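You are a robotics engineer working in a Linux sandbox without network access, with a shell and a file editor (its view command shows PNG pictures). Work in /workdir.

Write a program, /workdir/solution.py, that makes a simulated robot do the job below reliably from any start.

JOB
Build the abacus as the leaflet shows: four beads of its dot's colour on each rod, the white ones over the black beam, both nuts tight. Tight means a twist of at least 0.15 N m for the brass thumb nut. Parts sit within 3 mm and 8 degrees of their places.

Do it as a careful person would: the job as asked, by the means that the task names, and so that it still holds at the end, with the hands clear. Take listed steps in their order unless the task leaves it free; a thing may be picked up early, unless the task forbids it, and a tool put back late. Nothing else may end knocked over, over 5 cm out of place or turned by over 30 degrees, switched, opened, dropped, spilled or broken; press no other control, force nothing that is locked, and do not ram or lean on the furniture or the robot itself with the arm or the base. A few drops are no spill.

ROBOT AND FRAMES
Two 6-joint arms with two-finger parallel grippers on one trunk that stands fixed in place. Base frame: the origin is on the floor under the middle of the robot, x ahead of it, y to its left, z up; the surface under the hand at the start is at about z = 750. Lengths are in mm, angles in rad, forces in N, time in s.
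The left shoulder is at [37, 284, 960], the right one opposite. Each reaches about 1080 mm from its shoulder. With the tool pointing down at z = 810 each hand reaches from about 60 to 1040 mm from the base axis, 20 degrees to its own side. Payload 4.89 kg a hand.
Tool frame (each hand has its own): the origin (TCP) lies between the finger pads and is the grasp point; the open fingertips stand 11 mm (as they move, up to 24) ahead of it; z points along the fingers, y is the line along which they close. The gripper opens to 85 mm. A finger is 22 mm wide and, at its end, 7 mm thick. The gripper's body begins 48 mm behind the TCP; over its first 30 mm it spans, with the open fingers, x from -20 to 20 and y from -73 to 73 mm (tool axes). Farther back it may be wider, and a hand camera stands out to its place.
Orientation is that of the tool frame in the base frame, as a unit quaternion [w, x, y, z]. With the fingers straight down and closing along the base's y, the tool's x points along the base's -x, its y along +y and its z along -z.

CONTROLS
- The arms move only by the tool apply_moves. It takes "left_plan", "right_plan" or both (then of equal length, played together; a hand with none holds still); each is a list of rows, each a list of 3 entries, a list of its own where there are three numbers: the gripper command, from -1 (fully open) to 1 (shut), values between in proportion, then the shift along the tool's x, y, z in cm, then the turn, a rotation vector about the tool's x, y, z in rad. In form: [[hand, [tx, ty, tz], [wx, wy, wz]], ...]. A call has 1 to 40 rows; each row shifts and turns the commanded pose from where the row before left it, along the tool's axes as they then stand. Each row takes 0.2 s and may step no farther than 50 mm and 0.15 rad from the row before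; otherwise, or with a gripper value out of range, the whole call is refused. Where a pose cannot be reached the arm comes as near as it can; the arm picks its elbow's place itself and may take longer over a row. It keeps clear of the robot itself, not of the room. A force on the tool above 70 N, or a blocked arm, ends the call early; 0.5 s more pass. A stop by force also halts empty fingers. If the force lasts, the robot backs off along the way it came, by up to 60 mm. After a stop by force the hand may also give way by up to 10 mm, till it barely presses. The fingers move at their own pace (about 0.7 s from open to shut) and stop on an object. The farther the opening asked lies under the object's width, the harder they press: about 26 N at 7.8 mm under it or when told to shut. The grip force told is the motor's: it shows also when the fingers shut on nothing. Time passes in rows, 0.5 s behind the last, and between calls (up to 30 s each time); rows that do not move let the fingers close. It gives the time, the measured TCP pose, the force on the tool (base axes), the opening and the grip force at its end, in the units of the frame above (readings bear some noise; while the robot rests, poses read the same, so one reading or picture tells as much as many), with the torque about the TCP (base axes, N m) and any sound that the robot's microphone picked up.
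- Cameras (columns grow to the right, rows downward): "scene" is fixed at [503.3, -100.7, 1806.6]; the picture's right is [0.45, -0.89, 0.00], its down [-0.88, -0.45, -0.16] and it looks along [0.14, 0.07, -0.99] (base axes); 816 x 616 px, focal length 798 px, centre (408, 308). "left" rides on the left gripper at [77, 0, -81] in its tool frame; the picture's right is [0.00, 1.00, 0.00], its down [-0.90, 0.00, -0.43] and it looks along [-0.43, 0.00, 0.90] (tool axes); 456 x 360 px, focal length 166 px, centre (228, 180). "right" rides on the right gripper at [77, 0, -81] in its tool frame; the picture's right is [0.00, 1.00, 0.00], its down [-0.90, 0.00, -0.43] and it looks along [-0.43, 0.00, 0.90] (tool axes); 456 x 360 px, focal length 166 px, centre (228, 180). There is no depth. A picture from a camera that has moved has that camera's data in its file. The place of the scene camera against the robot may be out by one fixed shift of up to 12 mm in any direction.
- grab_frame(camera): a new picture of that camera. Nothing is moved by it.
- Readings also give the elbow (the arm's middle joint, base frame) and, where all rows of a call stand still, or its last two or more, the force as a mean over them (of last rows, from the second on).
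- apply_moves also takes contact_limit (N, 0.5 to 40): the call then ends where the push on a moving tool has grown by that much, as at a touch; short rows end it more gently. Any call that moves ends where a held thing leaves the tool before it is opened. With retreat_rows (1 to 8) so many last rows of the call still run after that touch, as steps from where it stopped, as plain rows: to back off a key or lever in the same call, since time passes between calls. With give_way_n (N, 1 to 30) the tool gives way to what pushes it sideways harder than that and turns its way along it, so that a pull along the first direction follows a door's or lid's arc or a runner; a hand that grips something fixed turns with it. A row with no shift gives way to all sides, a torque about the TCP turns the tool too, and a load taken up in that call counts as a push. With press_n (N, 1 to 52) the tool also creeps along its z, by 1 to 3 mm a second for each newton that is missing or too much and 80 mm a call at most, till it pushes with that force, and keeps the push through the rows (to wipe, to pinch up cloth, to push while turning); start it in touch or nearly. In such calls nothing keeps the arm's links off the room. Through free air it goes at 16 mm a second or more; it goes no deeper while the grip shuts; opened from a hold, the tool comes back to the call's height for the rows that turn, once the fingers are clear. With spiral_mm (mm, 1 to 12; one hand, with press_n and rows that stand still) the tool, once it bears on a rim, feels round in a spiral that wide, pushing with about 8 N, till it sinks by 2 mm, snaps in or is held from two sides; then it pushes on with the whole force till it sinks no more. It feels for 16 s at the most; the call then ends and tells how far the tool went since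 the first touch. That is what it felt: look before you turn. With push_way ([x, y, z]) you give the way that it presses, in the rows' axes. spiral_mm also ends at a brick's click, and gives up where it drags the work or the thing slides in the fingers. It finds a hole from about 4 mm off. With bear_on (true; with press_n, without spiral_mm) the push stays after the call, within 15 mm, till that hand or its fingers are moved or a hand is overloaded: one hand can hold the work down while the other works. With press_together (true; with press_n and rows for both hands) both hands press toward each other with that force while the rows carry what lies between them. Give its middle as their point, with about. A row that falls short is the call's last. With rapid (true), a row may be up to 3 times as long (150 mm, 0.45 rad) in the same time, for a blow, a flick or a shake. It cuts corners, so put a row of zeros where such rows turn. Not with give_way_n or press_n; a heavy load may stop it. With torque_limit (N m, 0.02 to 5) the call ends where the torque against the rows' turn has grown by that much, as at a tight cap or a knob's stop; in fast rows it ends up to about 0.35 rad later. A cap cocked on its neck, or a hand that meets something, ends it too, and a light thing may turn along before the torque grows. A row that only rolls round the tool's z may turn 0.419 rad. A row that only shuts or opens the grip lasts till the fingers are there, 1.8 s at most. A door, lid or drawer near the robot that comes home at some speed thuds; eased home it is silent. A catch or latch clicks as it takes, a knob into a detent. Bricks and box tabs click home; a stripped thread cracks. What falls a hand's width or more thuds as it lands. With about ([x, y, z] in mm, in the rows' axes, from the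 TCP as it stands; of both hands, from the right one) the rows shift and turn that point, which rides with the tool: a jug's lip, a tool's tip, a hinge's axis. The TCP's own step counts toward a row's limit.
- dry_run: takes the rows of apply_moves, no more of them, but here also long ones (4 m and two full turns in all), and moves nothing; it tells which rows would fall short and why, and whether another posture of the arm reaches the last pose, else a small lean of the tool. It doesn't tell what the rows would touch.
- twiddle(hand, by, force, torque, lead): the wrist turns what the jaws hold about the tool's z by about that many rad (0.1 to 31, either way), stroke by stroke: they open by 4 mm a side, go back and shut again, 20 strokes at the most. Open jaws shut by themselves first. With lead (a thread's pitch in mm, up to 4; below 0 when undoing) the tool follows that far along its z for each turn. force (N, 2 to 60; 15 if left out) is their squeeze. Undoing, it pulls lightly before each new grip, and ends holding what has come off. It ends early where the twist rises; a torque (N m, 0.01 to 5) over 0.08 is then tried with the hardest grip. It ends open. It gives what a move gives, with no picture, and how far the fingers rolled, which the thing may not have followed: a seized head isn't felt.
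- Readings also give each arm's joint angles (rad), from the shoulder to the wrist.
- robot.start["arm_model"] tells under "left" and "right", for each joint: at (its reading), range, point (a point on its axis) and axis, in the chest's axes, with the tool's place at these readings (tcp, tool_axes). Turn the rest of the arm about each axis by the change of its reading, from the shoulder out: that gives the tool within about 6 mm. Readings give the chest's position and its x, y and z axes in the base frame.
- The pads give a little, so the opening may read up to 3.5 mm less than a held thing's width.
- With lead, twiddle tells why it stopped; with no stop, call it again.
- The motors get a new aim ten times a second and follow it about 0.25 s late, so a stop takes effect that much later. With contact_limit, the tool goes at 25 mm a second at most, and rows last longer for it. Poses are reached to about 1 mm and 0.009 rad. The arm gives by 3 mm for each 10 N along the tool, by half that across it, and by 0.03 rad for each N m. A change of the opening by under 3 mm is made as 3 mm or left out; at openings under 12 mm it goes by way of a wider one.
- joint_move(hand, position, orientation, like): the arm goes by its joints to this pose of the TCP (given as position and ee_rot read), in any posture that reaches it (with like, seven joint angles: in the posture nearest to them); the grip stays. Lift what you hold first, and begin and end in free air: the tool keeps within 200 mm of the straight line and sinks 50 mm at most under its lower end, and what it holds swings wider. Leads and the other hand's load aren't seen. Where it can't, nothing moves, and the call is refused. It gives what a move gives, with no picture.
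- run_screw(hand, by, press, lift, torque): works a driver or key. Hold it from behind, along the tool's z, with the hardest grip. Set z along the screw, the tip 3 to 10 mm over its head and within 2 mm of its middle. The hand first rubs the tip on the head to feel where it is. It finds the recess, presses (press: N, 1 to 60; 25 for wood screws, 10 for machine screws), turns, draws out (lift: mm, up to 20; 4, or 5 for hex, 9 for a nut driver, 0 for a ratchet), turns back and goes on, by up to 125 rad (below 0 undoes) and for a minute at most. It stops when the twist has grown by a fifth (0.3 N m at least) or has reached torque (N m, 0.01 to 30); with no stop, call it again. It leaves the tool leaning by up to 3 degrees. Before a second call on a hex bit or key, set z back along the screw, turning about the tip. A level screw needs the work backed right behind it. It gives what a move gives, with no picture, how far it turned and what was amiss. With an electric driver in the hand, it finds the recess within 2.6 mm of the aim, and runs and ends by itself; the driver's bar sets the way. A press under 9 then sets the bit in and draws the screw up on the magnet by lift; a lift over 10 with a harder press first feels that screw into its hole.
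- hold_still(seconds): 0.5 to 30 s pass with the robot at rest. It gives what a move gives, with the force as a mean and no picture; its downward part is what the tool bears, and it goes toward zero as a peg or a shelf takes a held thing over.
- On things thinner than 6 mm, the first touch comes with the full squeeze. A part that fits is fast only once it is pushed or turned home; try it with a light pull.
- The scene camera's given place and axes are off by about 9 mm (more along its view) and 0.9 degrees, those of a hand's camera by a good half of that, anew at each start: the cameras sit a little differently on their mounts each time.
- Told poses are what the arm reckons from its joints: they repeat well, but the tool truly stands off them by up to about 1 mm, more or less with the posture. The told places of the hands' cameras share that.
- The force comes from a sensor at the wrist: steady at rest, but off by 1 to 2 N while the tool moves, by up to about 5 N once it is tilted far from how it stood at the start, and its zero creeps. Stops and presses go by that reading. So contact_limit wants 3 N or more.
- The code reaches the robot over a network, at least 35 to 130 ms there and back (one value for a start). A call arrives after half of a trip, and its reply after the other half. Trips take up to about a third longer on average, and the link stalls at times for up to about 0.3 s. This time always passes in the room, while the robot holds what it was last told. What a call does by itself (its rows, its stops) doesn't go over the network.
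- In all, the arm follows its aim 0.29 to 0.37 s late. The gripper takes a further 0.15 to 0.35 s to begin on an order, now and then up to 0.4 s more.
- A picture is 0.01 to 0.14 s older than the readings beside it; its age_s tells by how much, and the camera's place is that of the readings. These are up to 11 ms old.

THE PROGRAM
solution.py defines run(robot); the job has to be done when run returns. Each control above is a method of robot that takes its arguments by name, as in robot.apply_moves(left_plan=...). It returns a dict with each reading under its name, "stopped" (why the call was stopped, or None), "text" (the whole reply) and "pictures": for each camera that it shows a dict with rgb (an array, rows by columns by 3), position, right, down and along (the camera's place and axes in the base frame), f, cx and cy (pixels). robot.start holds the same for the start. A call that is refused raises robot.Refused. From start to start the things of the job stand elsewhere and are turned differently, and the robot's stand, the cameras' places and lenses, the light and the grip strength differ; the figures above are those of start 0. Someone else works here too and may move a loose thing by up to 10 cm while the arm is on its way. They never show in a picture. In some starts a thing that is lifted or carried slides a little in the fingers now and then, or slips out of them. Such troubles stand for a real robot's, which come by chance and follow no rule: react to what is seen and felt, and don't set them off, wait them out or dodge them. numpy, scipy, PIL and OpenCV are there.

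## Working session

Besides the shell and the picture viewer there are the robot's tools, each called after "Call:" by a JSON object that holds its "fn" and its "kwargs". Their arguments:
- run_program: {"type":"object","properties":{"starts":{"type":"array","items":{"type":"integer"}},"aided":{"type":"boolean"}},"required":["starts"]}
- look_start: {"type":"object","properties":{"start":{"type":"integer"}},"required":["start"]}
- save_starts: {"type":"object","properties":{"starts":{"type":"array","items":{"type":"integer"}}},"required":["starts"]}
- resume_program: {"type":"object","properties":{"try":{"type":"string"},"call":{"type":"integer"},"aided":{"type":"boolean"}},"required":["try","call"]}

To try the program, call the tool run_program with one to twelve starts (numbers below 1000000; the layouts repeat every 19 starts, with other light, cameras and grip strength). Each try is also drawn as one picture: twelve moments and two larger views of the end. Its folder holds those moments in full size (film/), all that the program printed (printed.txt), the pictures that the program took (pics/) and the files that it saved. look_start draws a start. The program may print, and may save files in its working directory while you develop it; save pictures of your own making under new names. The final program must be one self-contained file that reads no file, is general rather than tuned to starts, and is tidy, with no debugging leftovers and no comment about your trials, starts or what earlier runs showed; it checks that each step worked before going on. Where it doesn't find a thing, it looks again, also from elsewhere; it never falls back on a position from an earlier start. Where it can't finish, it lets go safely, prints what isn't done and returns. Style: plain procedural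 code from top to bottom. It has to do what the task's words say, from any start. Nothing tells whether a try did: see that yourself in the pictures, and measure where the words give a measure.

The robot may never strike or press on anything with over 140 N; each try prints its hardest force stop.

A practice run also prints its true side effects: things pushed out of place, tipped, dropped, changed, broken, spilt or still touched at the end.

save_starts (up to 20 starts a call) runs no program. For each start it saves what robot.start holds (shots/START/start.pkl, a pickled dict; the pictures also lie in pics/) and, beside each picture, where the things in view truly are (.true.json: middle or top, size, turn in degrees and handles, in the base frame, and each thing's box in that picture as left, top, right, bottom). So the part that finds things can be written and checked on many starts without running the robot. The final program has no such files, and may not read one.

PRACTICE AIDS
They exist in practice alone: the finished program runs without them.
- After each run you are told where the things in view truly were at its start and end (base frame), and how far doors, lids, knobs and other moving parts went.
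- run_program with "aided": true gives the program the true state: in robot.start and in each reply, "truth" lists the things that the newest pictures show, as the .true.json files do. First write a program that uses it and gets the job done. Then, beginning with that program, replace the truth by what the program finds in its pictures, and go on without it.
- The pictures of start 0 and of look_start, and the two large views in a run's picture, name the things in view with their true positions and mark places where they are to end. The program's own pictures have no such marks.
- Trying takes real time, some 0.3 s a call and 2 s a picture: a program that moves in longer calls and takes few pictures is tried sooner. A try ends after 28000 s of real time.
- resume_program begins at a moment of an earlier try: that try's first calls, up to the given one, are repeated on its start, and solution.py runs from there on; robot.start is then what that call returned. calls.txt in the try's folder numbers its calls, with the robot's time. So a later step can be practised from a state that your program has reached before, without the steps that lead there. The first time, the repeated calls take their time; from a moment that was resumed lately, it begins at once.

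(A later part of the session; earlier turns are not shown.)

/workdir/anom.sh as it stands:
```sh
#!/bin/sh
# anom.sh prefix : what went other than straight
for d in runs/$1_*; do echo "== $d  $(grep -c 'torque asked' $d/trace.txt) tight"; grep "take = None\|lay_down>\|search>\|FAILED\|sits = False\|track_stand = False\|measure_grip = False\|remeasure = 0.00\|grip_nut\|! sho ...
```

Call:
{"fn": "run_program", "kwargs": {"starts": [27,29,31,32,33,35,36,40,45,47,49,53]}}

```text
start 27: the program ran to its end; ended at 1189 s after 519 calls; force stops 0; side effects: none; picture: runs/019_start27/film.png
truly, at the start (base frame, mm): red abacus bead middle [634.0, 321.0, 767.0], turned -138.0 degrees; yellow abacus bead middle [800.0, 204.0, 767.0], turned 172.0 degrees; blue abacus bead middle [587.0, 291.0, 767.0], turned -71.0 degrees; red abacus bead middle [722.0, 215.0, 767.0], turned 14.0 degrees; yellow abacus bead middle [612.0, 144.0, 767.0], turned 92.0 degrees; blue abacus bead middle [661.0, 136.0, 767.0], turned 158.0 degrees; red abacus bead middle [659.0, 384.0, 758.0], turned -134.0 degrees; yellow abacus bead middle [586.0, 221.0, 767.0], turned -124.0 degrees; blue abacus bead middle [742.0, -1.0, 767.0], turned -103.0 degrees; red abacus bead middle [569.0, -115.0, 758.0], turned -67.0 degrees; yellow abacus bead middle [774.0, 259.0, 767.0], turned -39.0 degrees; blue abacus bead middle [636.0, 256.0, 767.0], turned 155.0 degrees; white abacus bead middle [710.0, 105.0, 767.0], turned -121.0 degrees; white abacus bead middle [845.0, 195.0, 767.0], turned 129.0 degrees; white abacus bead middle [891.0, 26.0, 767.0], turned 142.0 degrees; black abacus beam middle [770.0, -155.0, 772.0], turned 0.0 degrees
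truly, at the end (base frame, mm): red abacus bead middle [813.0, 74.0, 801.0], turned -115.0 degrees; yellow abacus bead middle [811.0, 30.0, 801.0], turned -132.0 degrees; blue abacus bead middle [811.0, -16.0, 785.0], turned -82.0 degrees; red abacus bead middle [813.0, 74.0, 785.0], turned 38.0 degrees; yellow abacus bead middle [812.0, 30.0, 785.0], turned 96.0 degrees; blue abacus bead middle [812.0, -15.0, 817.0], turned 145.0 degrees; red abacus bead middle [812.0, 74.0, 817.0], turned -129.0 degrees; yellow abacus bead middle [812.0, 30.0, 833.0], turned -107.0 degrees; blue abacus bead middle [811.0, -15.0, 833.0], turned -122.0 degrees; red abacus bead middle [812.0, 74.0, 833.0], turned -114.0 degrees; yellow abacus bead middle [811.0, 29.0, 817.0], turned -22.0 degrees; blue abacus bead middle [811.0, -16.0, 801.0], turned 175.0 degrees; white abacus bead middle [811.0, 30.0, 877.0], turned -111.0 degrees; white abacus bead middle [812.0, 74.0, 877.0], turned 60.0 degrees; white abacus bead middle [811.0, -14.0, 877.0], turned 141.0 degrees; black abacus beam middle [812.0, 29.0, 863.0], turned -91.0 degrees
The abacus is built and both nuts are tight.
real 2844

start 29: the program ran to its end; ended at 1224 s after 541 calls; force stops 0; side effects: none; picture: runs/019_start29/film.png
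truly, at the start (base frame, mm): red abacus bead middle [624.0, 269.0, 758.0], turned 165.0 degrees; yellow abacus bead middle [856.0, 38.0, 767.0], turned -163.0 degrees; blue abacus bead middle [631.0, 213.0, 767.0], turned -91.0 degrees; red abacus bead middle [681.0, -25.0, 767.0], turned 49.0 degrees; yellow abacus bead middle [567.0, -22.0, 767.0], turned 117.0 degrees; blue abacus bead middle [706.0, 74.0, 767.0], turned -124.0 degrees; red abacus bead middle [617.0, 318.0, 758.0], turned 77.0 degrees; yellow abacus bead middle [556.0, -133.0, 767.0], turned -163.0 degrees; blue abacus bead middle [552.0, -90.0, 767.0], turned 1.0 degrees; red abacus bead middle [538.0, 134.0, 767.0], turned -146.0 degrees; yellow abacus bead middle [646.0, -167.0, 767.0], turned 8.0 degrees; blue abacus bead middle [542.0, 48.0, 767.0], turned 90.0 degrees; white abacus bead middle [649.0, 95.0, 767.0], turned -90.0 degrees; white abacus bead middle [771.0, 212.0, 767.0], turned -90.0 degrees; white abacus bead middle [787.0, 85.0, 767.0], turned 100.0 degrees; black abacus beam middle [720.0, -255.0, 772.0], turned 0.0 degrees
truly, at the end (base frame, mm): red abacus bead middle [761.0, -27.0, 833.0], turned -157.0 degrees; yellow abacus bead middle [760.0, -71.0, 833.0], turned -178.0 degrees; blue abacus bead middle [760.0, -116.0, 785.0], turned -113.0 degrees; red abacus bead middle [760.0, -26.0, 785.0], turned 98.0 degrees; yellow abacus bead middle [760.0, -71.0, 785.0], turned 113.0 degrees; blue abacus bead middle [761.0, -116.0, 801.0], turned -137.0 degrees; red abacus bead middle [760.0, -27.0, 801.0], turned 107.0 degrees; yellow abacus bead middle [760.0, -71.0, 817.0], turned -163.0 degrees; blue abacus bead middle [760.0, -116.0, 833.0], turned -87.0 degrees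; red abacus bead middle [761.0, -26.0, 817.0], turned -164.0 degrees; yellow abacus bead middle [760.0, -71.0, 801.0], turned 14.0 degrees; blue abacus bead middle [761.0, -116.0, 817.0], turned -177.0 degrees; white abacus bead middle [760.0, -71.0, 877.0], turned -90.0 degrees; white abacus bead middle [761.0, -26.0, 877.0], turned -46.0 degrees; white abacus bead middle [759.0, -116.0, 877.0], turned 157.0 degrees; black abacus beam middle [760.0, -72.0, 863.0], turned -91.0 degrees
The abacus is built and both nuts are tight.
real 2847

start 31: the program ran to its end; ended at 1219 s after 516 calls; force stops 0; side effects: none; picture: runs/019_start31/film.png
truly, at the start (base frame, mm): red abacus bead middle [612.0, 255.0, 758.0], turned -61.0 degrees; yellow abacus bead middle [807.0, 10.0, 767.0], turned -7.0 degrees; blue abacus bead middle [645.0, 307.0, 758.0], turned -37.0 degrees; red abacus bead middle [566.0, -94.0, 767.0], turned 62.0 degrees; yellow abacus bead middle [539.0, 100.0, 767.0], turned -90.0 degrees; blue abacus bead middle [618.0, -2.0, 767.0], turned -32.0 degrees; red abacus bead middle [552.0, 279.0, 758.0], turned 109.0 degrees; yellow abacus bead middle [660.0, 102.0, 767.0], turned -90.0 degrees; blue abacus bead middle [492.0, 114.0, 767.0], turned -177.0 degrees; red abacus bead middle [505.0, -135.0, 767.0], turned 167.0 degrees; yellow abacus bead middle [510.0, -226.0, 767.0], turned 146.0 degrees; blue abacus bead middle [513.0, 40.0, 767.0], turned -116.0 degrees; white abacus bead middle [641.0, -82.0, 767.0], turned -165.0 degrees; white abacus bead middle [701.0, 30.0, 767.0], turned -81.0 degrees; white abacus bead middle [783.0, -61.0, 767.0], turned 79.0 degrees; black abacus beam middle [670.0, -305.0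, 772.0], turned 0.0 degrees
truly, at the end (base frame, mm): red abacus bead middle [711.0, -76.0, 833.0], turned -72.0 degrees; yellow abacus bead middle [712.0, -120.0, 833.0], turned -17.0 degrees; blue abacus bead middle [711.0, -166.0, 785.0], turned -24.0 degrees; red abacus bead middle [711.0, -75.0, 785.0], turned 91.0 degrees; yellow abacus bead middle [712.0, -119.0, 785.0], turned -84.0 degrees; blue abacus bead middle [710.0, -166.0, 833.0], turned 47.0 degrees; red abacus bead middle [712.0, -75.0, 801.0], turned 170.0 degrees; yellow abacus bead middle [711.0, -121.0, 801.0], turned -91.0 degrees; blue abacus bead middle [711.0, -166.0, 801.0], turned 156.0 degrees; red abacus bead middle [711.0, -75.0, 817.0], turned 109.0 degrees; yellow abacus bead middle [711.0, -121.0, 817.0], turned 163.0 degrees; blue abacus bead middle [710.0, -165.0, 817.0], turned -44.0 degrees; white abacus bead middle [712.0, -76.0, 877.0], turned -158.0 degrees; white abacus bead middle [711.0, -164.0, 877.0], turned -29.0 degrees; white abacus bead middle [711.0, -120.0, 877.0], turned 118.0 degrees; black abacus beam middle [711.0, -121.0, 863.0], turned 90.0 degrees
The abacus is built and both nuts are tight.
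real 2924

start 32: the program ran to its end; ended at 1362 s after 595 calls; force stops 0; side effects: none; picture: runs/019_start32/film.png
truly, at the start (base frame, mm): red abacus bead middle [621.0, 246.0, 762.0], turned 79.0 degrees; yellow abacus bead middle [891.0, 170.0, 767.0], turned 165.0 degrees; blue abacus bead middle [815.0, 303.0, 758.0], turned -99.0 degrees; red abacus bead middle [789.0, 64.0, 767.0], turned -86.0 degrees; yellow abacus bead middle [648.0, -114.0, 767.0], turned -132.0 degrees; blue abacus bead middle [765.0, -17.0, 767.0], turned 67.0 degrees; red abacus bead middle [673.0, 296.0, 758.0], turned -78.0 degrees; yellow abacus bead middle [670.0, -57.0, 767.0], turned 171.0 degrees; blue abacus bead middle [645.0, 64.0, 767.0], turned -128.0 degrees; red abacus bead middle [819.0, 156.0, 767.0], turned -170.0 degrees; yellow abacus bead middle [674.0, -218.0, 767.0], turned 115.0 degrees; blue abacus bead middle [675.0, 113.0, 767.0], turned -87.0 degrees; white abacus bead middle [809.0, 107.0, 767.0], turned -86.0 degrees; white abacus bead middle [854.0, 92.0, 767.0], turned -112.0 degrees; white abacus bead middle [945.0, 29.0, 767.0], turned 66.0 degrees; black abacus beam middle [820.0, -255.0, 772.0], turned 0.0 degrees
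truly, at the end (base frame, mm): red abacus bead middle [756.0, -41.0, 833.0], turned 150.0 degrees; yellow abacus bead middle [750.0, -85.0, 785.0], turned 134.0 degrees; blue abacus bead middle [745.0, -131.0, 785.0], turned -24.0 degrees; red abacus bead middle [755.0, -41.0, 817.0], turned -39.0 degrees; yellow abacus bead middle [750.0, -86.0, 833.0], turned -134.0 degrees; blue abacus bead middle [745.0, -130.0, 833.0], turned 9.0 degrees; red abacus bead middle [755.0, -40.0, 801.0], turned 47.0 degrees; yellow abacus bead middle [750.0, -86.0, 801.0], turned 136.0 degrees; blue abacus bead middle [745.0, -130.0, 817.0], turned -160.0 degrees; red abacus bead middle [755.0, -41.0, 785.0], turned 137.0 degrees; yellow abacus bead middle [750.0, -86.0, 817.0], turned 94.0 degrees; blue abacus bead middle [745.0, -130.0, 801.0], turned -104.0 degrees; white abacus bead middle [745.0, -130.0, 877.0], turned -86.0 degrees; white abacus bead middle [755.0, -41.0, 877.0], turned -74.0 degrees; white abacus bead middle [750.0, -85.0, 877.0], turned 64.0 degrees; black abacus beam middle [749.0, -86.0, 863.0], turned 83.0 degrees
The abacus is built and both nuts are tight.
real 3307

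start 33: the program ran to its end; ended at 1183 s after 523 calls; force stops 0; side effects: none; picture: runs/019_start33/film.png
truly, at the start (base frame, mm): red abacus bead middle [775.0, 338.0, 758.0], turned -162.0 degrees; yellow abacus bead middle [821.0, 178.0, 767.0], turned -44.0 degrees; blue abacus bead middle [722.0, 366.0, 758.0], turned 31.0 degrees; red abacus bead middle [664.0, 112.0, 767.0], turned -160.0 degrees; yellow abacus bead middle [625.0, 214.0, 767.0], turned -72.0 degrees; blue abacus bead middle [668.0, 56.0, 767.0], turned 149.0 degrees; red abacus bead middle [742.0, 418.0, 758.0], turned 151.0 degrees; yellow abacus bead middle [656.0, -14.0, 767.0], turned -55.0 degrees; blue abacus bead middle [603.0, 165.0, 767.0], turned 121.0 degrees; red abacus bead middle [728.0, -45.0, 767.0], turned 66.0 degrees; yellow abacus bead middle [690.0, -147.0, 767.0], turned 118.0 degrees; blue abacus bead middle [604.0, -2.0, 767.0], turned 163.0 degrees; white abacus bead middle [734.0, 55.0, 767.0], turned 31.0 degrees; white abacus bead middle [821.0, 262.0, 767.0], turned -90.0 degrees; white abacus bead middle [877.0, 133.0, 767.0], turned 139.0 degrees; black abacus beam middle [770.0, -205.0, 772.0], turned 0.0 degrees
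truly, at the end (base frame, mm): red abacus bead middle [812.0, 25.0, 833.0], turned -179.0 degrees; yellow abacus bead middle [811.0, -21.0, 801.0], turned -73.0 degrees; blue abacus bead middle [811.0, -65.0, 785.0], turned 0.0 degrees; red abacus bead middle [812.0, 24.0, 785.0], turned -110.0 degrees; yellow abacus bead middle [812.0, -22.0, 785.0], turned -49.0 degrees; blue abacus bead middle [811.0, -66.0, 833.0], turned -73.0 degrees; red abacus bead middle [812.0, 24.0, 817.0], turned 114.0 degrees; yellow abacus bead middle [812.0, -21.0, 817.0], turned -69.0 degrees; blue abacus bead middle [811.0, -65.0, 801.0], turned -118.0 degrees; red abacus bead middle [811.0, 24.0, 801.0], turned 122.0 degrees; yellow abacus bead middle [812.0, -22.0, 833.0], turned 158.0 degrees; blue abacus bead middle [811.0, -65.0, 817.0], turned 145.0 degrees; white abacus bead middle [811.0, -66.0, 877.0], turned 32.0 degrees; white abacus bead middle [812.0, 25.0, 877.0], turned -46.0 degrees; white abacus bead middle [812.0, -20.0, 877.0], turned 154.0 degrees; black abacus beam middle [811.0, -21.0, 863.0], turned -90.0 degrees
The abacus is built and both nuts are tight.
real 2930

start 35: the program ran to its end; ended at 1193 s after 527 calls; force stops 0; side effects: none; picture: runs/019_start35/film.png
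truly, at the start (base frame, mm): red abacus bead middle [536.0, 400.0, 758.0], turned -107.0 degrees; yellow abacus bead middle [792.0, 104.0, 767.0], turned 26.0 degrees; blue abacus bead middle [490.0, 300.0, 767.0], turned 152.0 degrees; red abacus bead middle [582.0, 116.0, 767.0], turned -6.0 degrees; yellow abacus bead middle [511.0, 242.0, 767.0], turned 24.0 degrees; blue abacus bead middle [605.0, 191.0, 767.0], turned -81.0 degrees; red abacus bead middle [679.0, 452.0, 758.0], turned -38.0 degrees; yellow abacus bead middle [676.0, 263.0, 767.0], turned -146.0 degrees; blue abacus bead middle [474.0, 186.0, 761.0], turned -55.0 degrees; red abacus bead middle [503.0, 129.0, 767.0], turned -134.0 degrees; yellow abacus bead middle [520.0, -53.0, 767.0], turned -112.0 degrees; blue abacus bead middle [604.0, -38.0, 767.0], turned -168.0 degrees; white abacus bead middle [627.0, 18.0, 767.0], turned 57.0 degrees; white abacus bead middle [725.0, 252.0, 767.0], turned 91.0 degrees; white abacus bead middle [769.0, 186.0, 767.0], turned 125.0 degrees; black abacus beam middle [670.0, -155.0, 772.0], turned 0.0 degrees
truly, at the end (base frame, mm): red abacus bead middle [711.0, 72.0, 817.0], turned -106.0 degrees; yellow abacus bead middle [711.0, 28.0, 833.0], turned 65.0 degrees; blue abacus bead middle [710.0, -18.0, 785.0], turned -173.0 degrees; red abacus bead middle [712.0, 72.0, 785.0], turned 34.0 degrees; yellow abacus bead middle [711.0, 27.0, 785.0], turned 7.0 degrees; blue abacus bead middle [711.0, -18.0, 817.0], turned -21.0 degrees; red abacus bead middle [712.0, 72.0, 833.0], turned -30.0 degrees; yellow abacus bead middle [712.0, 27.0, 801.0], turned -147.0 degrees; blue abacus bead middle [711.0, -18.0, 833.0], turned 67.0 degrees; red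 abacus bead middle [712.0, 72.0, 801.0], turned -95.0 degrees; yellow abacus bead middle [711.0, 27.0, 817.0], turned -73.0 degrees; blue abacus bead middle [710.0, -18.0, 801.0], turned -103.0 degrees; white abacus bead middle [711.0, -17.0, 877.0], turned 13.0 degrees; white abacus bead middle [710.0, 27.0, 877.0], turned 90.0 degrees; white abacus bead middle [711.0, 72.0, 877.0], turned 166.0 degrees; black abacus beam middle [711.0, 27.0, 863.0], turned 90.0 degrees
The abacus is built and both nuts are tight.
real 2790

start 36: the program ran to its end; ended at 1247 s after 550 calls; force stops 0; side effects: none; picture: runs/019_start36/film.png
truly, at the start (base frame, mm): red abacus bead middle [678.0, 270.0, 767.0], turned -16.0 degrees; yellow abacus bead middle [887.0, 196.0, 767.0], turned 75.0 degrees; blue abacus bead middle [788.0, 358.0, 758.0], turned -3.0 degrees; red abacus bead middle [811.0, 143.0, 767.0], turned -90.0 degrees; yellow abacus bead middle [689.0, 200.0, 767.0], turned -90.0 degrees; blue abacus bead middle [771.0, 28.0, 767.0], turned 30.0 degrees; red abacus bead middle [774.0, 406.0, 758.0], turned 135.0 degrees; yellow abacus bead middle [707.0, 57.0, 767.0], turned -135.0 degrees; blue abacus bead middle [659.0, 54.0, 767.0], turned 157.0 degrees; red abacus bead middle [651.0, -39.0, 767.0], turned -13.0 degrees; yellow abacus bead middle [758.0, -103.0, 767.0], turned -108.0 degrees; blue abacus bead middle [750.0, 211.0, 767.0], turned -128.0 degrees; white abacus bead middle [742.0, 117.0, 767.0], turned -169.0 degrees; white abacus bead middle [927.0, 42.0, 767.0], turned 8.0 degrees; white abacus bead middle [869.0, 145.0, 767.0], turned -90.0 degrees; black abacus beam middle [820.0, -205.0, 772.0], turned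 0.0 degrees
truly, at the end (base frame, mm): red abacus bead middle [818.0, 23.0, 801.0], turned 82.0 degrees; yellow abacus bead middle [811.0, -21.0, 833.0], turned 70.0 degrees; blue abacus bead middle [805.0, -66.0, 785.0], turned 20.0 degrees; red abacus bead middle [819.0, 23.0, 785.0], turned -99.0 degrees; yellow abacus bead middle [812.0, -22.0, 785.0], turned -115.0 degrees; blue abacus bead middle [805.0, -66.0, 801.0], turned 16.0 degrees; red abacus bead middle [819.0, 22.0, 833.0], turned 125.0 degrees; yellow abacus bead middle [811.0, -22.0, 801.0], turned -160.0 degrees; blue abacus bead middle [805.0, -66.0, 817.0], turned 155.0 degrees; red abacus bead middle [818.0, 23.0, 817.0], turned -46.0 degrees; yellow abacus bead middle [812.0, -21.0, 817.0], turned -126.0 degrees; blue abacus bead middle [804.0, -66.0, 833.0], turned 6.0 degrees; white abacus bead middle [818.0, 23.0, 877.0], turned -126.0 degrees; white abacus bead middle [804.0, -66.0, 877.0], turned 52.0 degrees; white abacus bead middle [811.0, -21.0, 877.0], turned -106.0 degrees; black abacus beam middle [811.0, -21.0, 863.0], turned 81.0 degrees
The abacus is built and both nuts are tight.
real 3287

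start 40: the program ran to its end; ended at 1366 s after 610 calls; force stops 0; side effects: none; picture: runs/019_start40/film.png
truly, at the start (base frame, mm): red abacus bead middle [695.0, 172.0, 767.0], turned 3.0 degrees; yellow abacus bead middle [955.0, 82.0, 767.0], turned 109.0 degrees; blue abacus bead middle [790.0, 296.0, 758.0], turned -127.0 degrees; red abacus bead middle [783.0, -41.0, 767.0], turned 176.0 degrees; yellow abacus bead middle [798.0, -169.0, 767.0], turned 136.0 degrees; blue abacus bead middle [838.0, 2.0, 767.0], turned -130.0 degrees; red abacus bead middle [880.0, 201.0, 767.0], turned 10.0 degrees; yellow abacus bead middle [825.0, 156.0, 767.0], turned 44.0 degrees; blue abacus bead middle [709.0, 7.0, 767.0], turned 107.0 degrees; red abacus bead middle [840.0, -110.0, 767.0], turned -94.0 degrees; yellow abacus bead middle [694.0, -81.0, 767.0], turned -114.0 degrees; blue abacus bead middle [674.0, 111.0, 761.0], turned -58.0 degrees; white abacus bead middle [767.0, 91.0, 767.0], turned -30.0 degrees; white abacus bead middle [921.0, 212.0, 767.0], turned -90.0 degrees; white abacus bead middle [1007.0, 83.0, 767.0], turned -157.0 degrees; black abacus beam middle [870.0, -255.0, 772.0], turned 0.0 degrees
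truly, at the end (base frame, mm): red abacus bead middle [816.0, -9.0, 833.0], turned 22.0 degrees; yellow abacus bead middle [811.0, -53.0, 817.0], turned 108.0 degrees; blue abacus bead middle [808.0, -98.0, 785.0], turned -137.0 degrees; red abacus bead middle [816.0, -8.0, 801.0], turned 29.0 degrees; yellow abacus bead middle [811.0, -53.0, 801.0], turned 129.0 degrees; blue abacus bead middle [808.0, -98.0, 801.0], turned -120.0 degrees; red abacus bead middle [816.0, -9.0, 785.0], turned 13.0 degrees; yellow abacus bead middle [812.0, -54.0, 785.0], turned 42.0 degrees; blue abacus bead middle [808.0, -98.0, 817.0], turned -30.0 degrees; red abacus bead middle [816.0, -8.0, 817.0], turned -106.0 degrees; yellow abacus bead middle [812.0, -54.0, 833.0], turned -112.0 degrees; blue abacus bead middle [808.0, -98.0, 833.0], turned -172.0 degrees; white abacus bead middle [815.0, -9.0, 877.0], turned -4.0 degrees; white abacus bead middle [813.0, -53.0, 877.0], turned -110.0 degrees; white abacus bead middle [808.0, -99.0, 877.0], turned -155.0 degrees; black abacus beam middle [811.0, -54.0, 863.0], turned 85.0 degrees
The abacus is built and both nuts are tight.
real 3222

start 45: the program ran to its end; ended at 1251 s after 571 calls; force stops 0; side effects: none; picture: runs/019_start45/film.png
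truly, at the start (base frame, mm): red abacus bead middle [530.0, 204.0, 762.0], turned 66.0 degrees; yellow abacus bead middle [765.0, 31.0, 767.0], turned 149.0 degrees; blue abacus bead middle [653.0, 248.0, 758.0], turned 54.0 degrees; red abacus bead middle [691.0, 59.0, 767.0], turned 2.0 degrees; yellow abacus bead middle [543.0, -76.0, 767.0], turned 77.0 degrees; blue abacus bead middle [686.0, -59.0, 767.0], turned -143.0 degrees; red abacus bead middle [751.0, 136.0, 767.0], turned -94.0 degrees; yellow abacus bead middle [592.0, -86.0, 767.0], turned -132.0 degrees; blue abacus bead middle [684.0, 106.0, 767.0], turned -15.0 degrees; red abacus bead middle [552.0, 118.0, 767.0], turned 89.0 degrees; yellow abacus bead middle [685.0, -199.0, 767.0], turned -131.0 degrees; blue abacus bead middle [636.0, -241.0, 767.0], turned -171.0 degrees; white abacus bead middle [671.0, 5.0, 767.0], turned 76.0 degrees; white abacus bead middle [832.0, -57.0, 767.0], turned -70.0 degrees; white abacus bead middle [854.0, 51.0, 767.0], turned 135.0 degrees; black abacus beam middle [770.0, -298.0, 771.0], turned -2.0 degrees
truly, at the end (base frame, mm): red abacus bead middle [762.0, -74.0, 833.0], turned -154.0 degrees; yellow abacus bead middle [760.0, -119.0, 785.0], turned -132.0 degrees; blue abacus bead middle [759.0, -164.0, 785.0], turned 33.0 degrees; red abacus bead middle [761.0, -75.0, 817.0], turned 68.0 degrees; yellow abacus bead middle [760.0, -119.0, 833.0], turned 57.0 degrees; blue abacus bead middle [759.0, -165.0, 801.0], turned -173.0 degrees; red abacus bead middle [761.0, -74.0, 801.0], turned -102.0 degrees; yellow abacus bead middle [760.0, -119.0, 801.0], turned -127.0 degrees; blue abacus bead middle [759.0, -165.0, 817.0], turned -84.0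 degrees; red abacus bead middle [761.0, -74.0, 785.0], turned 42.0 degrees; yellow abacus bead middle [760.0, -119.0, 817.0], turned -156.0 degrees; blue abacus bead middle [759.0, -164.0, 833.0], turned 174.0 degrees; white abacus bead middle [760.0, -119.0, 877.0], turned 61.0 degrees; white abacus bead middle [761.0, -74.0, 877.0], turned -19.0 degrees; white abacus bead middle [759.0, -164.0, 877.0], turned 134.0 degrees; black abacus beam middle [761.0, -120.0, 863.0], turned 89.0 degrees
The abacus is built and both nuts are tight.
real 3273

start 47: the program ran to its end; ended at 2289 s after 1101 calls; force stops 0; side effects: abacus nut on the floor; picture: runs/019_start47/film.png
truly, at the start (base frame, mm): red abacus bead middle [770.0, 448.0, 758.0], turned 165.0 degrees; yellow abacus bead middle [1009.0, 248.0, 767.0], turned -6.0 degrees; blue abacus bead middle [695.0, 376.0, 767.0], turned 161.0 degrees; red abacus bead middle [782.0, 246.0, 767.0], turned -179.0 degrees; yellow abacus bead middle [689.0, 265.0, 767.0], turned 106.0 degrees; blue abacus bead middle [836.0, 88.0, 767.0], turned 128.0 degrees; red abacus bead middle [872.0, 475.0, 758.0], turned -33.0 degrees; yellow abacus bead middle [849.0, 310.0, 767.0], turned -9.0 degrees; blue abacus bead middle [735.0, 39.0, 767.0], turned -159.0 degrees; red abacus bead middle [696.0, 104.0, 767.0], turned 73.0 degrees; yellow abacus bead middle [823.0, -46.0, 767.0], turned 64.0 degrees; blue abacus bead middle [742.0, 274.0, 767.0], turned 94.0 degrees; white abacus bead middle [832.0, 146.0, 767.0], turned 175.0 degrees; white abacus bead middle [940.0, 378.0, 767.0], turned 58.0 degrees; white abacus bead middle [993.0, 126.0, 767.0], turned 3.0 degrees; black abacus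 beam middle [870.0, -105.0, 772.0], turned 0.0 degrees
truly, at the end (base frame, mm): red abacus bead middle [770.0, 97.0, 833.0], turned -51.0 degrees; yellow abacus bead middle [781.0, 53.0, 833.0], turned -2.0 degrees; blue abacus bead middle [793.0, 10.0, 801.0], turned 129.0 degrees; red abacus bead middle [770.0, 97.0, 801.0], turned -29.0 degrees; yellow abacus bead middle [782.0, 53.0, 817.0], turned -115.0 degrees; blue abacus bead middle [792.0, 9.0, 833.0], turned 130.0 degrees; red abacus bead middle [770.0, 97.0, 817.0], turned 5.0 degrees; yellow abacus bead middle [781.0, 53.0, 801.0], turned 108.0 degrees; blue abacus bead middle [793.0, 10.0, 785.0], turned -7.0 degrees; red abacus bead middle [771.0, 96.0, 785.0], turned -145.0 degrees; yellow abacus bead middle [781.0, 54.0, 785.0], turned 94.0 degrees; blue abacus bead middle [792.0, 10.0, 817.0], turned -151.0 degrees; white abacus bead middle [770.0, 97.0, 877.0], turned 141.0 degrees; white abacus bead middle [793.0, 10.0, 877.0], turned 34.0 degrees; white abacus bead middle [781.0, 53.0, 877.0], turned 4.0 degrees; black abacus beam middle [782.0, 54.0, 863.0], turned -76.0 degrees
Not done: the nut could not be fitted. Parts fitted: 18 of 19.
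real 3995

start 49: the program ran to its end; ended at 1334 s after 576 calls; force stops 0; side effects: none; picture: runs/019_start49/film.png
truly, at the start (base frame, mm): red abacus bead middle [741.0, 478.0, 758.0], turned 58.0 degrees; yellow abacus bead middle [957.0, 163.0, 767.0], turned 7.0 degrees; blue abacus bead middle [672.0, 368.0, 767.0], turned 160.0 degrees; red abacus bead middle [778.0, 290.0, 767.0], turned 85.0 degrees; yellow abacus bead middle [689.0, 300.0, 767.0], turned -90.0 degrees; blue abacus bead middle [787.0, 166.0, 767.0], turned -50.0 degrees; red abacus bead middle [816.0, 463.0, 758.0], turned -50.0 degrees; yellow abacus bead middle [825.0, 291.0, 767.0], turned 155.0 degrees; blue abacus bead middle [665.0, 182.0, 767.0], turned -47.0 degrees; red abacus bead middle [687.0, 249.0, 767.0], turned 70.0 degrees; yellow abacus bead middle [653.0, 9.0, 767.0], turned -104.0 degrees; blue abacus bead middle [627.0, 269.0, 762.0], turned -150.0 degrees; white abacus bead middle [750.0, 245.0, 767.0], turned -90.0 degrees; white abacus bead middle [950.0, 225.0, 767.0], turned -71.0 degrees; white abacus bead middle [869.0, 245.0, 767.0], turned -90.0 degrees; black abacus beam middle [820.0, -105.0, 772.0], turned 0.0 degrees
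truly, at the end (base frame, mm): red abacus bead middle [739.0, 124.0, 817.0], turned 52.0 degrees; yellow abacus bead middle [757.0, 83.0, 833.0], turned 50.0 degrees; blue abacus bead middle [776.0, 43.0, 785.0], turned 165.0 degrees; red abacus bead middle [739.0, 125.0, 785.0], turned 29.0 degrees; yellow abacus bead middle [757.0, 84.0, 801.0], turned -18.0 degrees; blue abacus bead middle [776.0, 42.0, 801.0], turned -34.0 degrees; red abacus bead middle [739.0, 124.0, 801.0], turned 13.0 degrees; yellow abacus bead middle [757.0, 84.0, 785.0], turned 179.0 degrees; blue abacus bead middle [776.0, 43.0, 817.0], turned 95.0 degrees; red abacus bead middle [739.0, 125.0, 833.0], turned 65.0 degrees; yellow abacus bead middle [757.0, 84.0, 817.0], turned -80.0 degrees; blue abacus bead middle [775.0, 43.0, 833.0], turned -40.0 degrees; white abacus bead middle [739.0, 125.0, 877.0], turned -129.0 degrees; white abacus bead middle [775.0, 43.0, 877.0], turned -92.0 degrees; white abacus bead middle [757.0, 83.0, 877.0], turned -95.0 degrees; black abacus beam middle [757.0, 83.0, 863.0], turned -66.0 degrees
The abacus is built and both nuts are tight.
real 3453

start 53: the program ran to its end; ended at 1611 s after 647 calls; force stops 0; side effects: none; picture: runs/019_start53/film.png
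truly, at the start (base frame, mm): red abacus bead middle [749.0, 343.0, 758.0], turned -158.0 degrees; yellow abacus bead middle [806.0, 170.0, 767.0], turned 128.0 degrees; blue abacus bead middle [811.0, 282.0, 767.0], turned 130.0 degrees; red abacus bead middle [721.0, 3.0, 767.0], turned 57.0 degrees; yellow abacus bead middle [694.0, -95.0, 767.0], turned 57.0 degrees; blue abacus bead middle [733.0, 102.0, 767.0], turned -95.0 degrees; red abacus bead middle [678.0, 333.0, 758.0], turned 46.0 degrees; yellow abacus bead middle [571.0, 82.0, 762.0], turned 96.0 degrees; blue abacus bead middle [608.0, 28.0, 767.0], turned -121.0 degrees; red abacus bead middle [610.0, 203.0, 767.0], turned 138.0 degrees; yellow abacus bead middle [644.0, -101.0, 767.0], turned -179.0 degrees; blue abacus bead middle [572.0, -126.0, 758.0], turned -125.0 degrees; white abacus bead middle [711.0, 153.0, 767.0], turned -40.0 degrees; white abacus bead middle [886.0, 147.0, 767.0], turned 81.0 degrees; white abacus bead middle [888.0, 53.0, 767.0], turned 138.0 degrees; black abacus beam middle [770.0, -205.0, 772.0], turned 0.0 degrees
truly, at the end (base frame, mm): red abacus bead middle [784.0, 22.0, 817.0], turned 148.0 degrees; yellow abacus bead middle [773.0, -21.0, 785.0], turned 98.0 degrees; blue abacus bead middle [761.0, -64.0, 817.0], turned 102.0 degrees; red abacus bead middle [784.0, 23.0, 785.0], turned 23.0 degrees; yellow abacus bead middle [772.0, -22.0, 801.0], turned 63.0 degrees; blue abacus bead middle [760.0, -65.0, 785.0], turned -117.0 degrees; red abacus bead middle [784.0, 23.0, 833.0], turned 33.0 degrees; yellow abacus bead middle [771.0, -21.0, 833.0], turned 105.0 degrees; blue abacus bead middle [760.0, -64.0, 801.0], turned -119.0 degrees; red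 abacus bead middle [784.0, 23.0, 801.0], turned 92.0 degrees; yellow abacus bead middle [772.0, -21.0, 817.0], turned 168.0 degrees; blue abacus bead middle [760.0, -64.0, 833.0], turned -115.0 degrees; white abacus bead middle [772.0, -21.0, 877.0], turned -50.0 degrees; white abacus bead middle [760.0, -64.0, 877.0], turned 4.0 degrees; white abacus bead middle [783.0, 23.0, 877.0], turned 172.0 degrees; black abacus beam middle [772.0, -22.0, 863.0], turned 75.0 degrees
The abacus is built and both nuts are tight.
real 3648
```

```bash
cd /workdir; ./anom.sh 019 130 | head -150
```

```text
== runs/019_start27  2 tight
== runs/019_start29  2 tight
 374 c234 p50 ! travel stopped in row 5 (right hand): the held thing left the tool None [653.9, -126.0, 828.7] F [-0.8, 1.3, -0.8]
 376 c234 p50 travel FAILED aim right [653.9 -126. 828.48] [760.17 -70.51 946.49]
 379 c237 p51 sits = False sh 0.20 [0.24 0.12 2.03]
 381 c239 p52 sits = False sh 0.29 [-0.51 -0.48 -3.99]
 384 c241 p53 sits = False sh 0.23 [0.29 -0.23 2.12]
== runs/019_start31  2 tight
 108 c61 p22 remeasure = 0.00 bead/blue@[492.3 114.1 767. ] t0 s1.21 last 0.06
 108 c61 p22 take = None 
== runs/019_start32  2 tight
 541 c330 p69 lay_down> right [((array([858.74, -71.79, 777.04]), array([[1., 0., -0.], [-0
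 567 c346 p71 lay_down> right [((array([858.74, -71.79, 777.04]), array([[1., 0., -0.], [-0
 617 c368 p74 remeasure = 0.00 beam@[948.9 450. 764.7] t38 s0.90 last 0.23
 617 c368 p74 take = None 
 635 c373 p76 remeasure = 0.00 beam@[959.2 453.7 765.1] t38 s0.89 last 0.12
 635 c373 p76 take = None 
 654 c380 p78 remeasure = 0.00 beam@[958.8 453.4 765. ] t38 s0.90 last 0.18
 654 c380 p78 take = None 
 662 c384 p80 search> 
== runs/019_start33  2 tight
 146 c84 p26 remeasure = 0.00 bead/yellow@[624.7 213.6 767. ] t0 s1.16 last 0.06
 146 c84 p26 take = None 
== runs/019_start35  2 tight
== runs/019_start36  2 tight
 765 c461 p91 lay_down> right
== runs/019_start40  2 tight
 224 c146 p34 ! travel stopped in row 5 (left hand): the held thing left the tool None [859.3, 100.6, 829.8] F [-0.2, -0.7, 0.0] g
 226 c146 p34 travel FAILED aim left [859.3 100.6 829.07] [907.76 -25.1 949.29]
 230 c149 p35 sits = False sh 0.02 [-0.01 -0.01 -0.08]
 231 c151 p36 sits = False sh 0.03 [0.04 -0.01 0.31]
 232 c153 p37 sits = False sh 0.01 [0.03 0. 0.31]
 716 c431 p88 remeasure = 0.00 bead/white@[921.4 212.5 767. ] t0 s0.94 last 0.22
 716 c431 p88 take = None 
 799 c483 p98 search> 
== runs/019_start45  2 tight
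 257 c165 p38 remeasure = 0.00 bead/red@[751.1 135.9 767. ] t0 s1.22 last 0.04
 257 c165 p38 take = None 
 1006 c526 p103 lay_down> right
== runs/019_start47  1 tight
 181 c116 p30 ! travel stopped in row 5 (left hand): the held thing left the tool None [802.4, 204.9, 829.4] F [0.2, -0.4, -0.4] g
 183 c116 p30 travel FAILED aim left [802.4 204.9 829.04] [911.29 80.59 948.52]
 187 c119 p31 sits = False sh 0.21 [0.21 0.01 1.85]
 188 c121 p32 sits = False sh 0.15 [-0.01 -0.17 -0.63]
 191 c123 p33 sits = False sh 0.24 [-0.61 0.16 -3.35]
 337 c209 p48 ! travel stopped in row 8 (left hand): the held thing left the tool None [822.4, 116.4, 830.0] F [-0.2, 0.3, -0.1] g
 340 c209 p48 travel FAILED aim left [822.4 116.4 829.64] [911.73 34.17 948.98]
 343 c212 p49 sits = False sh 0.21 [0.19 0.12 1.51]
 345 c214 p50 sits = False sh 0.13 [-0.04 -0.02 -0.22]
 348 c216 p51 sits = False sh 0.20 [0.17 -0.21 1.8 ]
 614 c376 p79 lay_down> left [((array([909.08, 78.02, 777.08]), array([[1., -0., -0.], [0
 640 c393 p81 lay_down> left [((array([909.96, 78.6 , 776.84]), array([[1., -0., -0.], [0
 933 c555 p111 ! travel stopped in row 14 (right hand): the held thing left the tool thud [801.0, -98.6, 984.2] F [0.0, 0.8, -0.8]
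 937 c555 p111 travel FAILED aim right [801. -98.6 984.64] [801.01 -32.74 959.12]
 939 c557 p111 ! travel None thud, thud [789.9, -33.2, 1039.6] F [-0.5, 2.2, -0.6] gap 38.1 
 940 c558 p112 sits = False sh 0.09 [0.11 -0.16 1.08]
 1181 c604 p120 search> 
 1250 c634 p132 search> 
 1320 c667 p145 search> 
 1393 c700 p157 search> 
 1460 c731 p170 search> 
 1531 c761 p182 search> 
 1598 c792 p195 search> 
 1670 c825 p207 search> 
 1736 c856 p220 search> 
 1803 c884 p232 search> 
 1871 c914 p245 search> 
 1939 c944 p257 search> 
 2006 c974 p270 search> 
 2077 c1004 p282 search> 
 2148 c1036 p295 search> 
 2219 c1070 p307 search> 
== runs/019_start49  2 tight
 238 c150 p38 remeasure = 0.00 bead/red@[687.6 249.7 767. ] t0 s1.24 last 0.01
 238 c150 p38 take = None 
 307 c186 p46 track_stand = False [860.34 81.05 776.94] 0.0028 sh 0.09
 578 c338 p77 lay_down> left [((array([859.49, 78.83, 777.06]), array([[1., -0., 0.], [0
== runs/019_start53  2 tight
 393 c248 p53 search> 
 440 c260 p56 take = None 
 446 c264 p58 search> 
 523 c283 p65 take = None 
 766 c389 p88 take = None 
 818 c418 p94 take = None 
 868 c446 p100 take = None 
 888 c453 p102 take = None 
 1039 c530 p116 lay_down> right
 1291 c574 p123 search> 
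 1359 c601 p131 lay_down> right
```

```bash
cd /workdir; grep -n "add> ('nut'" runs/019_start47/trace.txt; cat tr.sh; cat v.py z.py
```

```text
264:   920 c544 p109  add> ('nut', -88.0, 146.0)
310:  1177 c602 p119  add> ('nut', 88.0, 146.0)
#!/bin/sh
# tr.sh run from-pattern count : compact trace
f=runs/$1/trace.txt
n=$(grep -n -- "$2" $f | sed -n "${4:-1}p" | cut -d: -f1)
tail -n +$n $f | grep -v "! short travel\|let_go None thud\|add = None" | sed 's/apply_moves //; s/ = True//; s/\/None//; s/  */ /g; s/\[ /[/g; s/ M \[.*\] gap/ gap/' | awk '{k=$2 $4 $5 $6} k!=p{print} {p=k}' | head -$3 | cut -c1-170
# usage: v.py run k i j ... : draws pictures with the state's outlines
from dev import *
L=load(sys.argv[1]); k=int(sys.argv[2]); ims=[]
for i in map(int,sys.argv[3:]):
    d=L[i]; v=logview(d); items=[]
    if state['stand'] is not None: items.append((state['stand'],SHAPES['stand']))
    for h in HANDS:
        if state['held'][h]: items.append((chain(tool(h),state['held'][h]['grip']),SHAPES[state['held'][h]['kind']]))
    items+=[(t['pose'],SHAPES[t['kind']]) for t in state['things']]
    im=draw(v,items if k>1 else [],k,text='%d %s'%(i,d['tag']))
    if d['cam']=='scene': im=cv2.resize(im,(456*k,360*k),interpolation=cv2.INTER_AREA)
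    ims.append(im)
n=min(len(ims),4//k)
while len(ims)%n: ims.append(ims[0]*0)
cv2.imwrite('tmp/a.png',np.vstack([np.hstack(ims[i:i+n]) for i in range(0,len(ims),n)])[...,::-1])
# usage: z.py run x y z i j ... : zoomed crops round a place, raw over outlined
from dev import *
L=load(sys.argv[1]); at=np.array(list(map(float,sys.argv[2:5]))); ims=[];ims2=[]
for i in map(int,sys.argv[5:]):
    d=L[i]; v=logview(d); nxt=L[min(i+1,len(L)-1)]['state']
    items=[(t['pose'],SHAPES[t['kind']]) for t in nxt['things']]
    p=at
    for h in HANDS:
        if state['held'][h] and d['cam']==h: items=[(chain(tool(h),nxt['held'][h]['grip'] if nxt['held'][h] else state['held'][h]['grip']),SHAPES[state['held'][h]['kind']])]; p=items[0][0][0]
    ims.append(draw(v,[],5,p,(28,28),text=str(i))); ims2.append(draw(v,items,5,p,(28,28)))
cv2.imwrite('tmp/a.png',np.vstack([np.hstack(ims),np.hstack(ims2)])[...,::-1])
```

```bash
cd /workdir; ./tr.sh 019_start47 "add> ('nut'" 40; grep -n "left the" runs/01[3-9]*/trace.txt | sed 's/runs.//; s/trace.txt:[0-9]*://; s/apply_moves //; s/ F .*//; s/  */ /g' | cut -c1-150
```

```text
 920 c544 p109 add> ('nut', -88.0, 146.0)
 920 c544 p109 take> nut@[731.1 -169.8 770.8] t0 s2.00 ('nut', None) ('nut', -88.0, 146.0)
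 923 c547 p110 track_stand [780.47 52.79 777.1 ] 0.2370 sh 0.72
 923 c547 p110 remeasure = 0.77 nut@[730.9 -171.5 769. ] t0 s2.00 last 0.66
 925 c549 p111 remeasure = 0.68 nut@[730.5 -171.3 768.9] t0 s2.00 last 0.63
 933 c554 p111 take = right right [-0.16 0. 17.02] lean -0.1 roll 0.0 gap 24.4 R[-0. 0. -0.]
 933 c555 p111 ! travel stopped in row 14 (right hand): the held thing left the tool thud [801.0, -98.6, 984.2] F [0.0, 0.8, -0.8] gap 0.0 
 937 c555 p111 travel FAILED aim right [801. -98.6 984.64] [801.01 -32.74 959.12]
 939 c557 p111 ! travel None thud, thud [789.9, -33.2, 1039.6] F [-0.5, 2.2, -0.6] gap 38.1 
 940 c558 p112 track_stand [780.3 52.77 776.97] 0.2381 sh 0.71
 940 c558 p112 sits = False sh 0.09 [0.11 -0.16 1.08]
 940 c558 p112 nut_on_stud = None 
 944 c560 p113 track_stand [779.59 52.29 777. ] 0.2343 sh 0.72
 944 c560 p113 survey = None nu0.81 wh0.55 wh0.08 wh0.21 wh0.29
 944 c560 p113 take> nut@[684.7 -70.9 769. ] t0 s0.81 ('nut', None) ('nut', -88.0, 146.0)
 953 c564 p114 track_stand [780.32 53.41 777.03] 0.2338 sh 0.79
 953 c564 p114 remeasure = 0.67 nut@[685.6 -69.4 769. ] t0 s0.81 last 0.54
 956 c566 p115 remeasure = 0.67 nut@[686.3 -69.6 769. ] t0 s0.81 last 0.68
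 966 c572 p115 take = right right [0.29 0. 17.79] lean 0.1 roll 0.0 gap 24.8 R[0. 0. 0.]
 971 c574 p116 measure_grip right [0.09 -0.53 17.59] lean 0.2 roll -0.0 gap 24.8 sh 0.64
 971 c574 p116 track_stand [780.99 53.43 777.01] 0.2394 sh 0.75
 971 c574 p116 screw_on> right ('nut', -88.0, 146.0) 
 971 c574 p116 hold_post> left 88.00
 977 c577 p117 track_stand [783.1 51.93 776.88] 0.2518 sh 0.65
 985 c583 p117 hold_post = [-22.5 38.97 10. ] 
 985 c583 p117 start_nut> right ('nut', -88.0, 146.0)
 986 c585 p118 measure_grip right [0.07 -0.74 17.29] lean -0.7 roll -0.1 gap 24.8 sh 0.64
 986 c585 p118 track_stand [780.58 53.34 777.05] 0.2421 sh 0.61
 989 c588 p118 line_up = None err [-0.55 -0.46 1.6 ]
 989 c589 p118 ! feel_down stopped in row 9 (right hand): touch None [801.8, -32.2, 946.1] F [0.4, 0.9, 0.8] gap 24.8 
 991 c590 p118 ! start_nut None None [801.4, -32.5, 945.8] F [0.4, -2.5, 3.5] gap 24.8 
 995 c590 p118 start_nut 
 995 c591 p118 ! twiddle g None None [801.6, -33.4, 944.2] F [0.8, 1.1, 0.1] gap 38.1 12.008
 1046 c592 p118 ! twiddle g None None [802.7, -32.3, 942.3] F [-0.5, 1.5, -0.1] gap 37.7 12.008
 1098 c593 p118 ! twiddle g None None [803.2, -31.9, 939.3] F [0.1, 1.3, 0.1] gap 37.7 12.008
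 1150 c594 p118 ! twiddle g the twist at the wrist rose to the torque asked for None [803.0, -31.8, 938.7] F [0.6, 1.4, 0.6] gap 37.7 0.489
 1175 c600 p118 screw_on = None 
 1177 c602 p119 track_stand [781.13 53.21 776.98] 0.2516 sh 0.75
 1177 c602 p119 sits sh 0.81 [-0. -0.2 0.61]
 1177 c602 p119 add> ('nut', 88.0, 146.0)
013_start14/ 699 c428 p83 ! rise stopped in row 5 (right hand): the held thing left the tool None [787.1, -295.3, 825.2]
018_start30/ 852 c498 p96 ! travel stopped in row 16 (right hand): the held thing left the tool thud [786.7, -39.2, 984.2]
019_start29/ 374 c234 p50 ! travel stopped in row 5 (right hand): the held thing left the tool None [653.9, -126.0, 828.7]
019_start40/ 224 c146 p34 ! travel stopped in row 5 (left hand): the held thing left the tool None [859.3, 100.6, 829.8]
019_start47/ 181 c116 p30 ! travel stopped in row 5 (left hand): the held thing left the tool None [802.4, 204.9, 829.4]
019_start47/ 337 c209 p48 ! travel stopped in row 8 (left hand): the held thing left the tool None [822.4, 116.4, 830.0]
019_start47/ 933 c555 p111 ! travel stopped in row 14 (right hand): the held thing left the tool thud [801.0, -98.6, 984.2]
```

```bash
cd /workdir; python3 v.py 019_start47 1 109 110 111 112 113 114 115 116
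```

```text
(no output)
```

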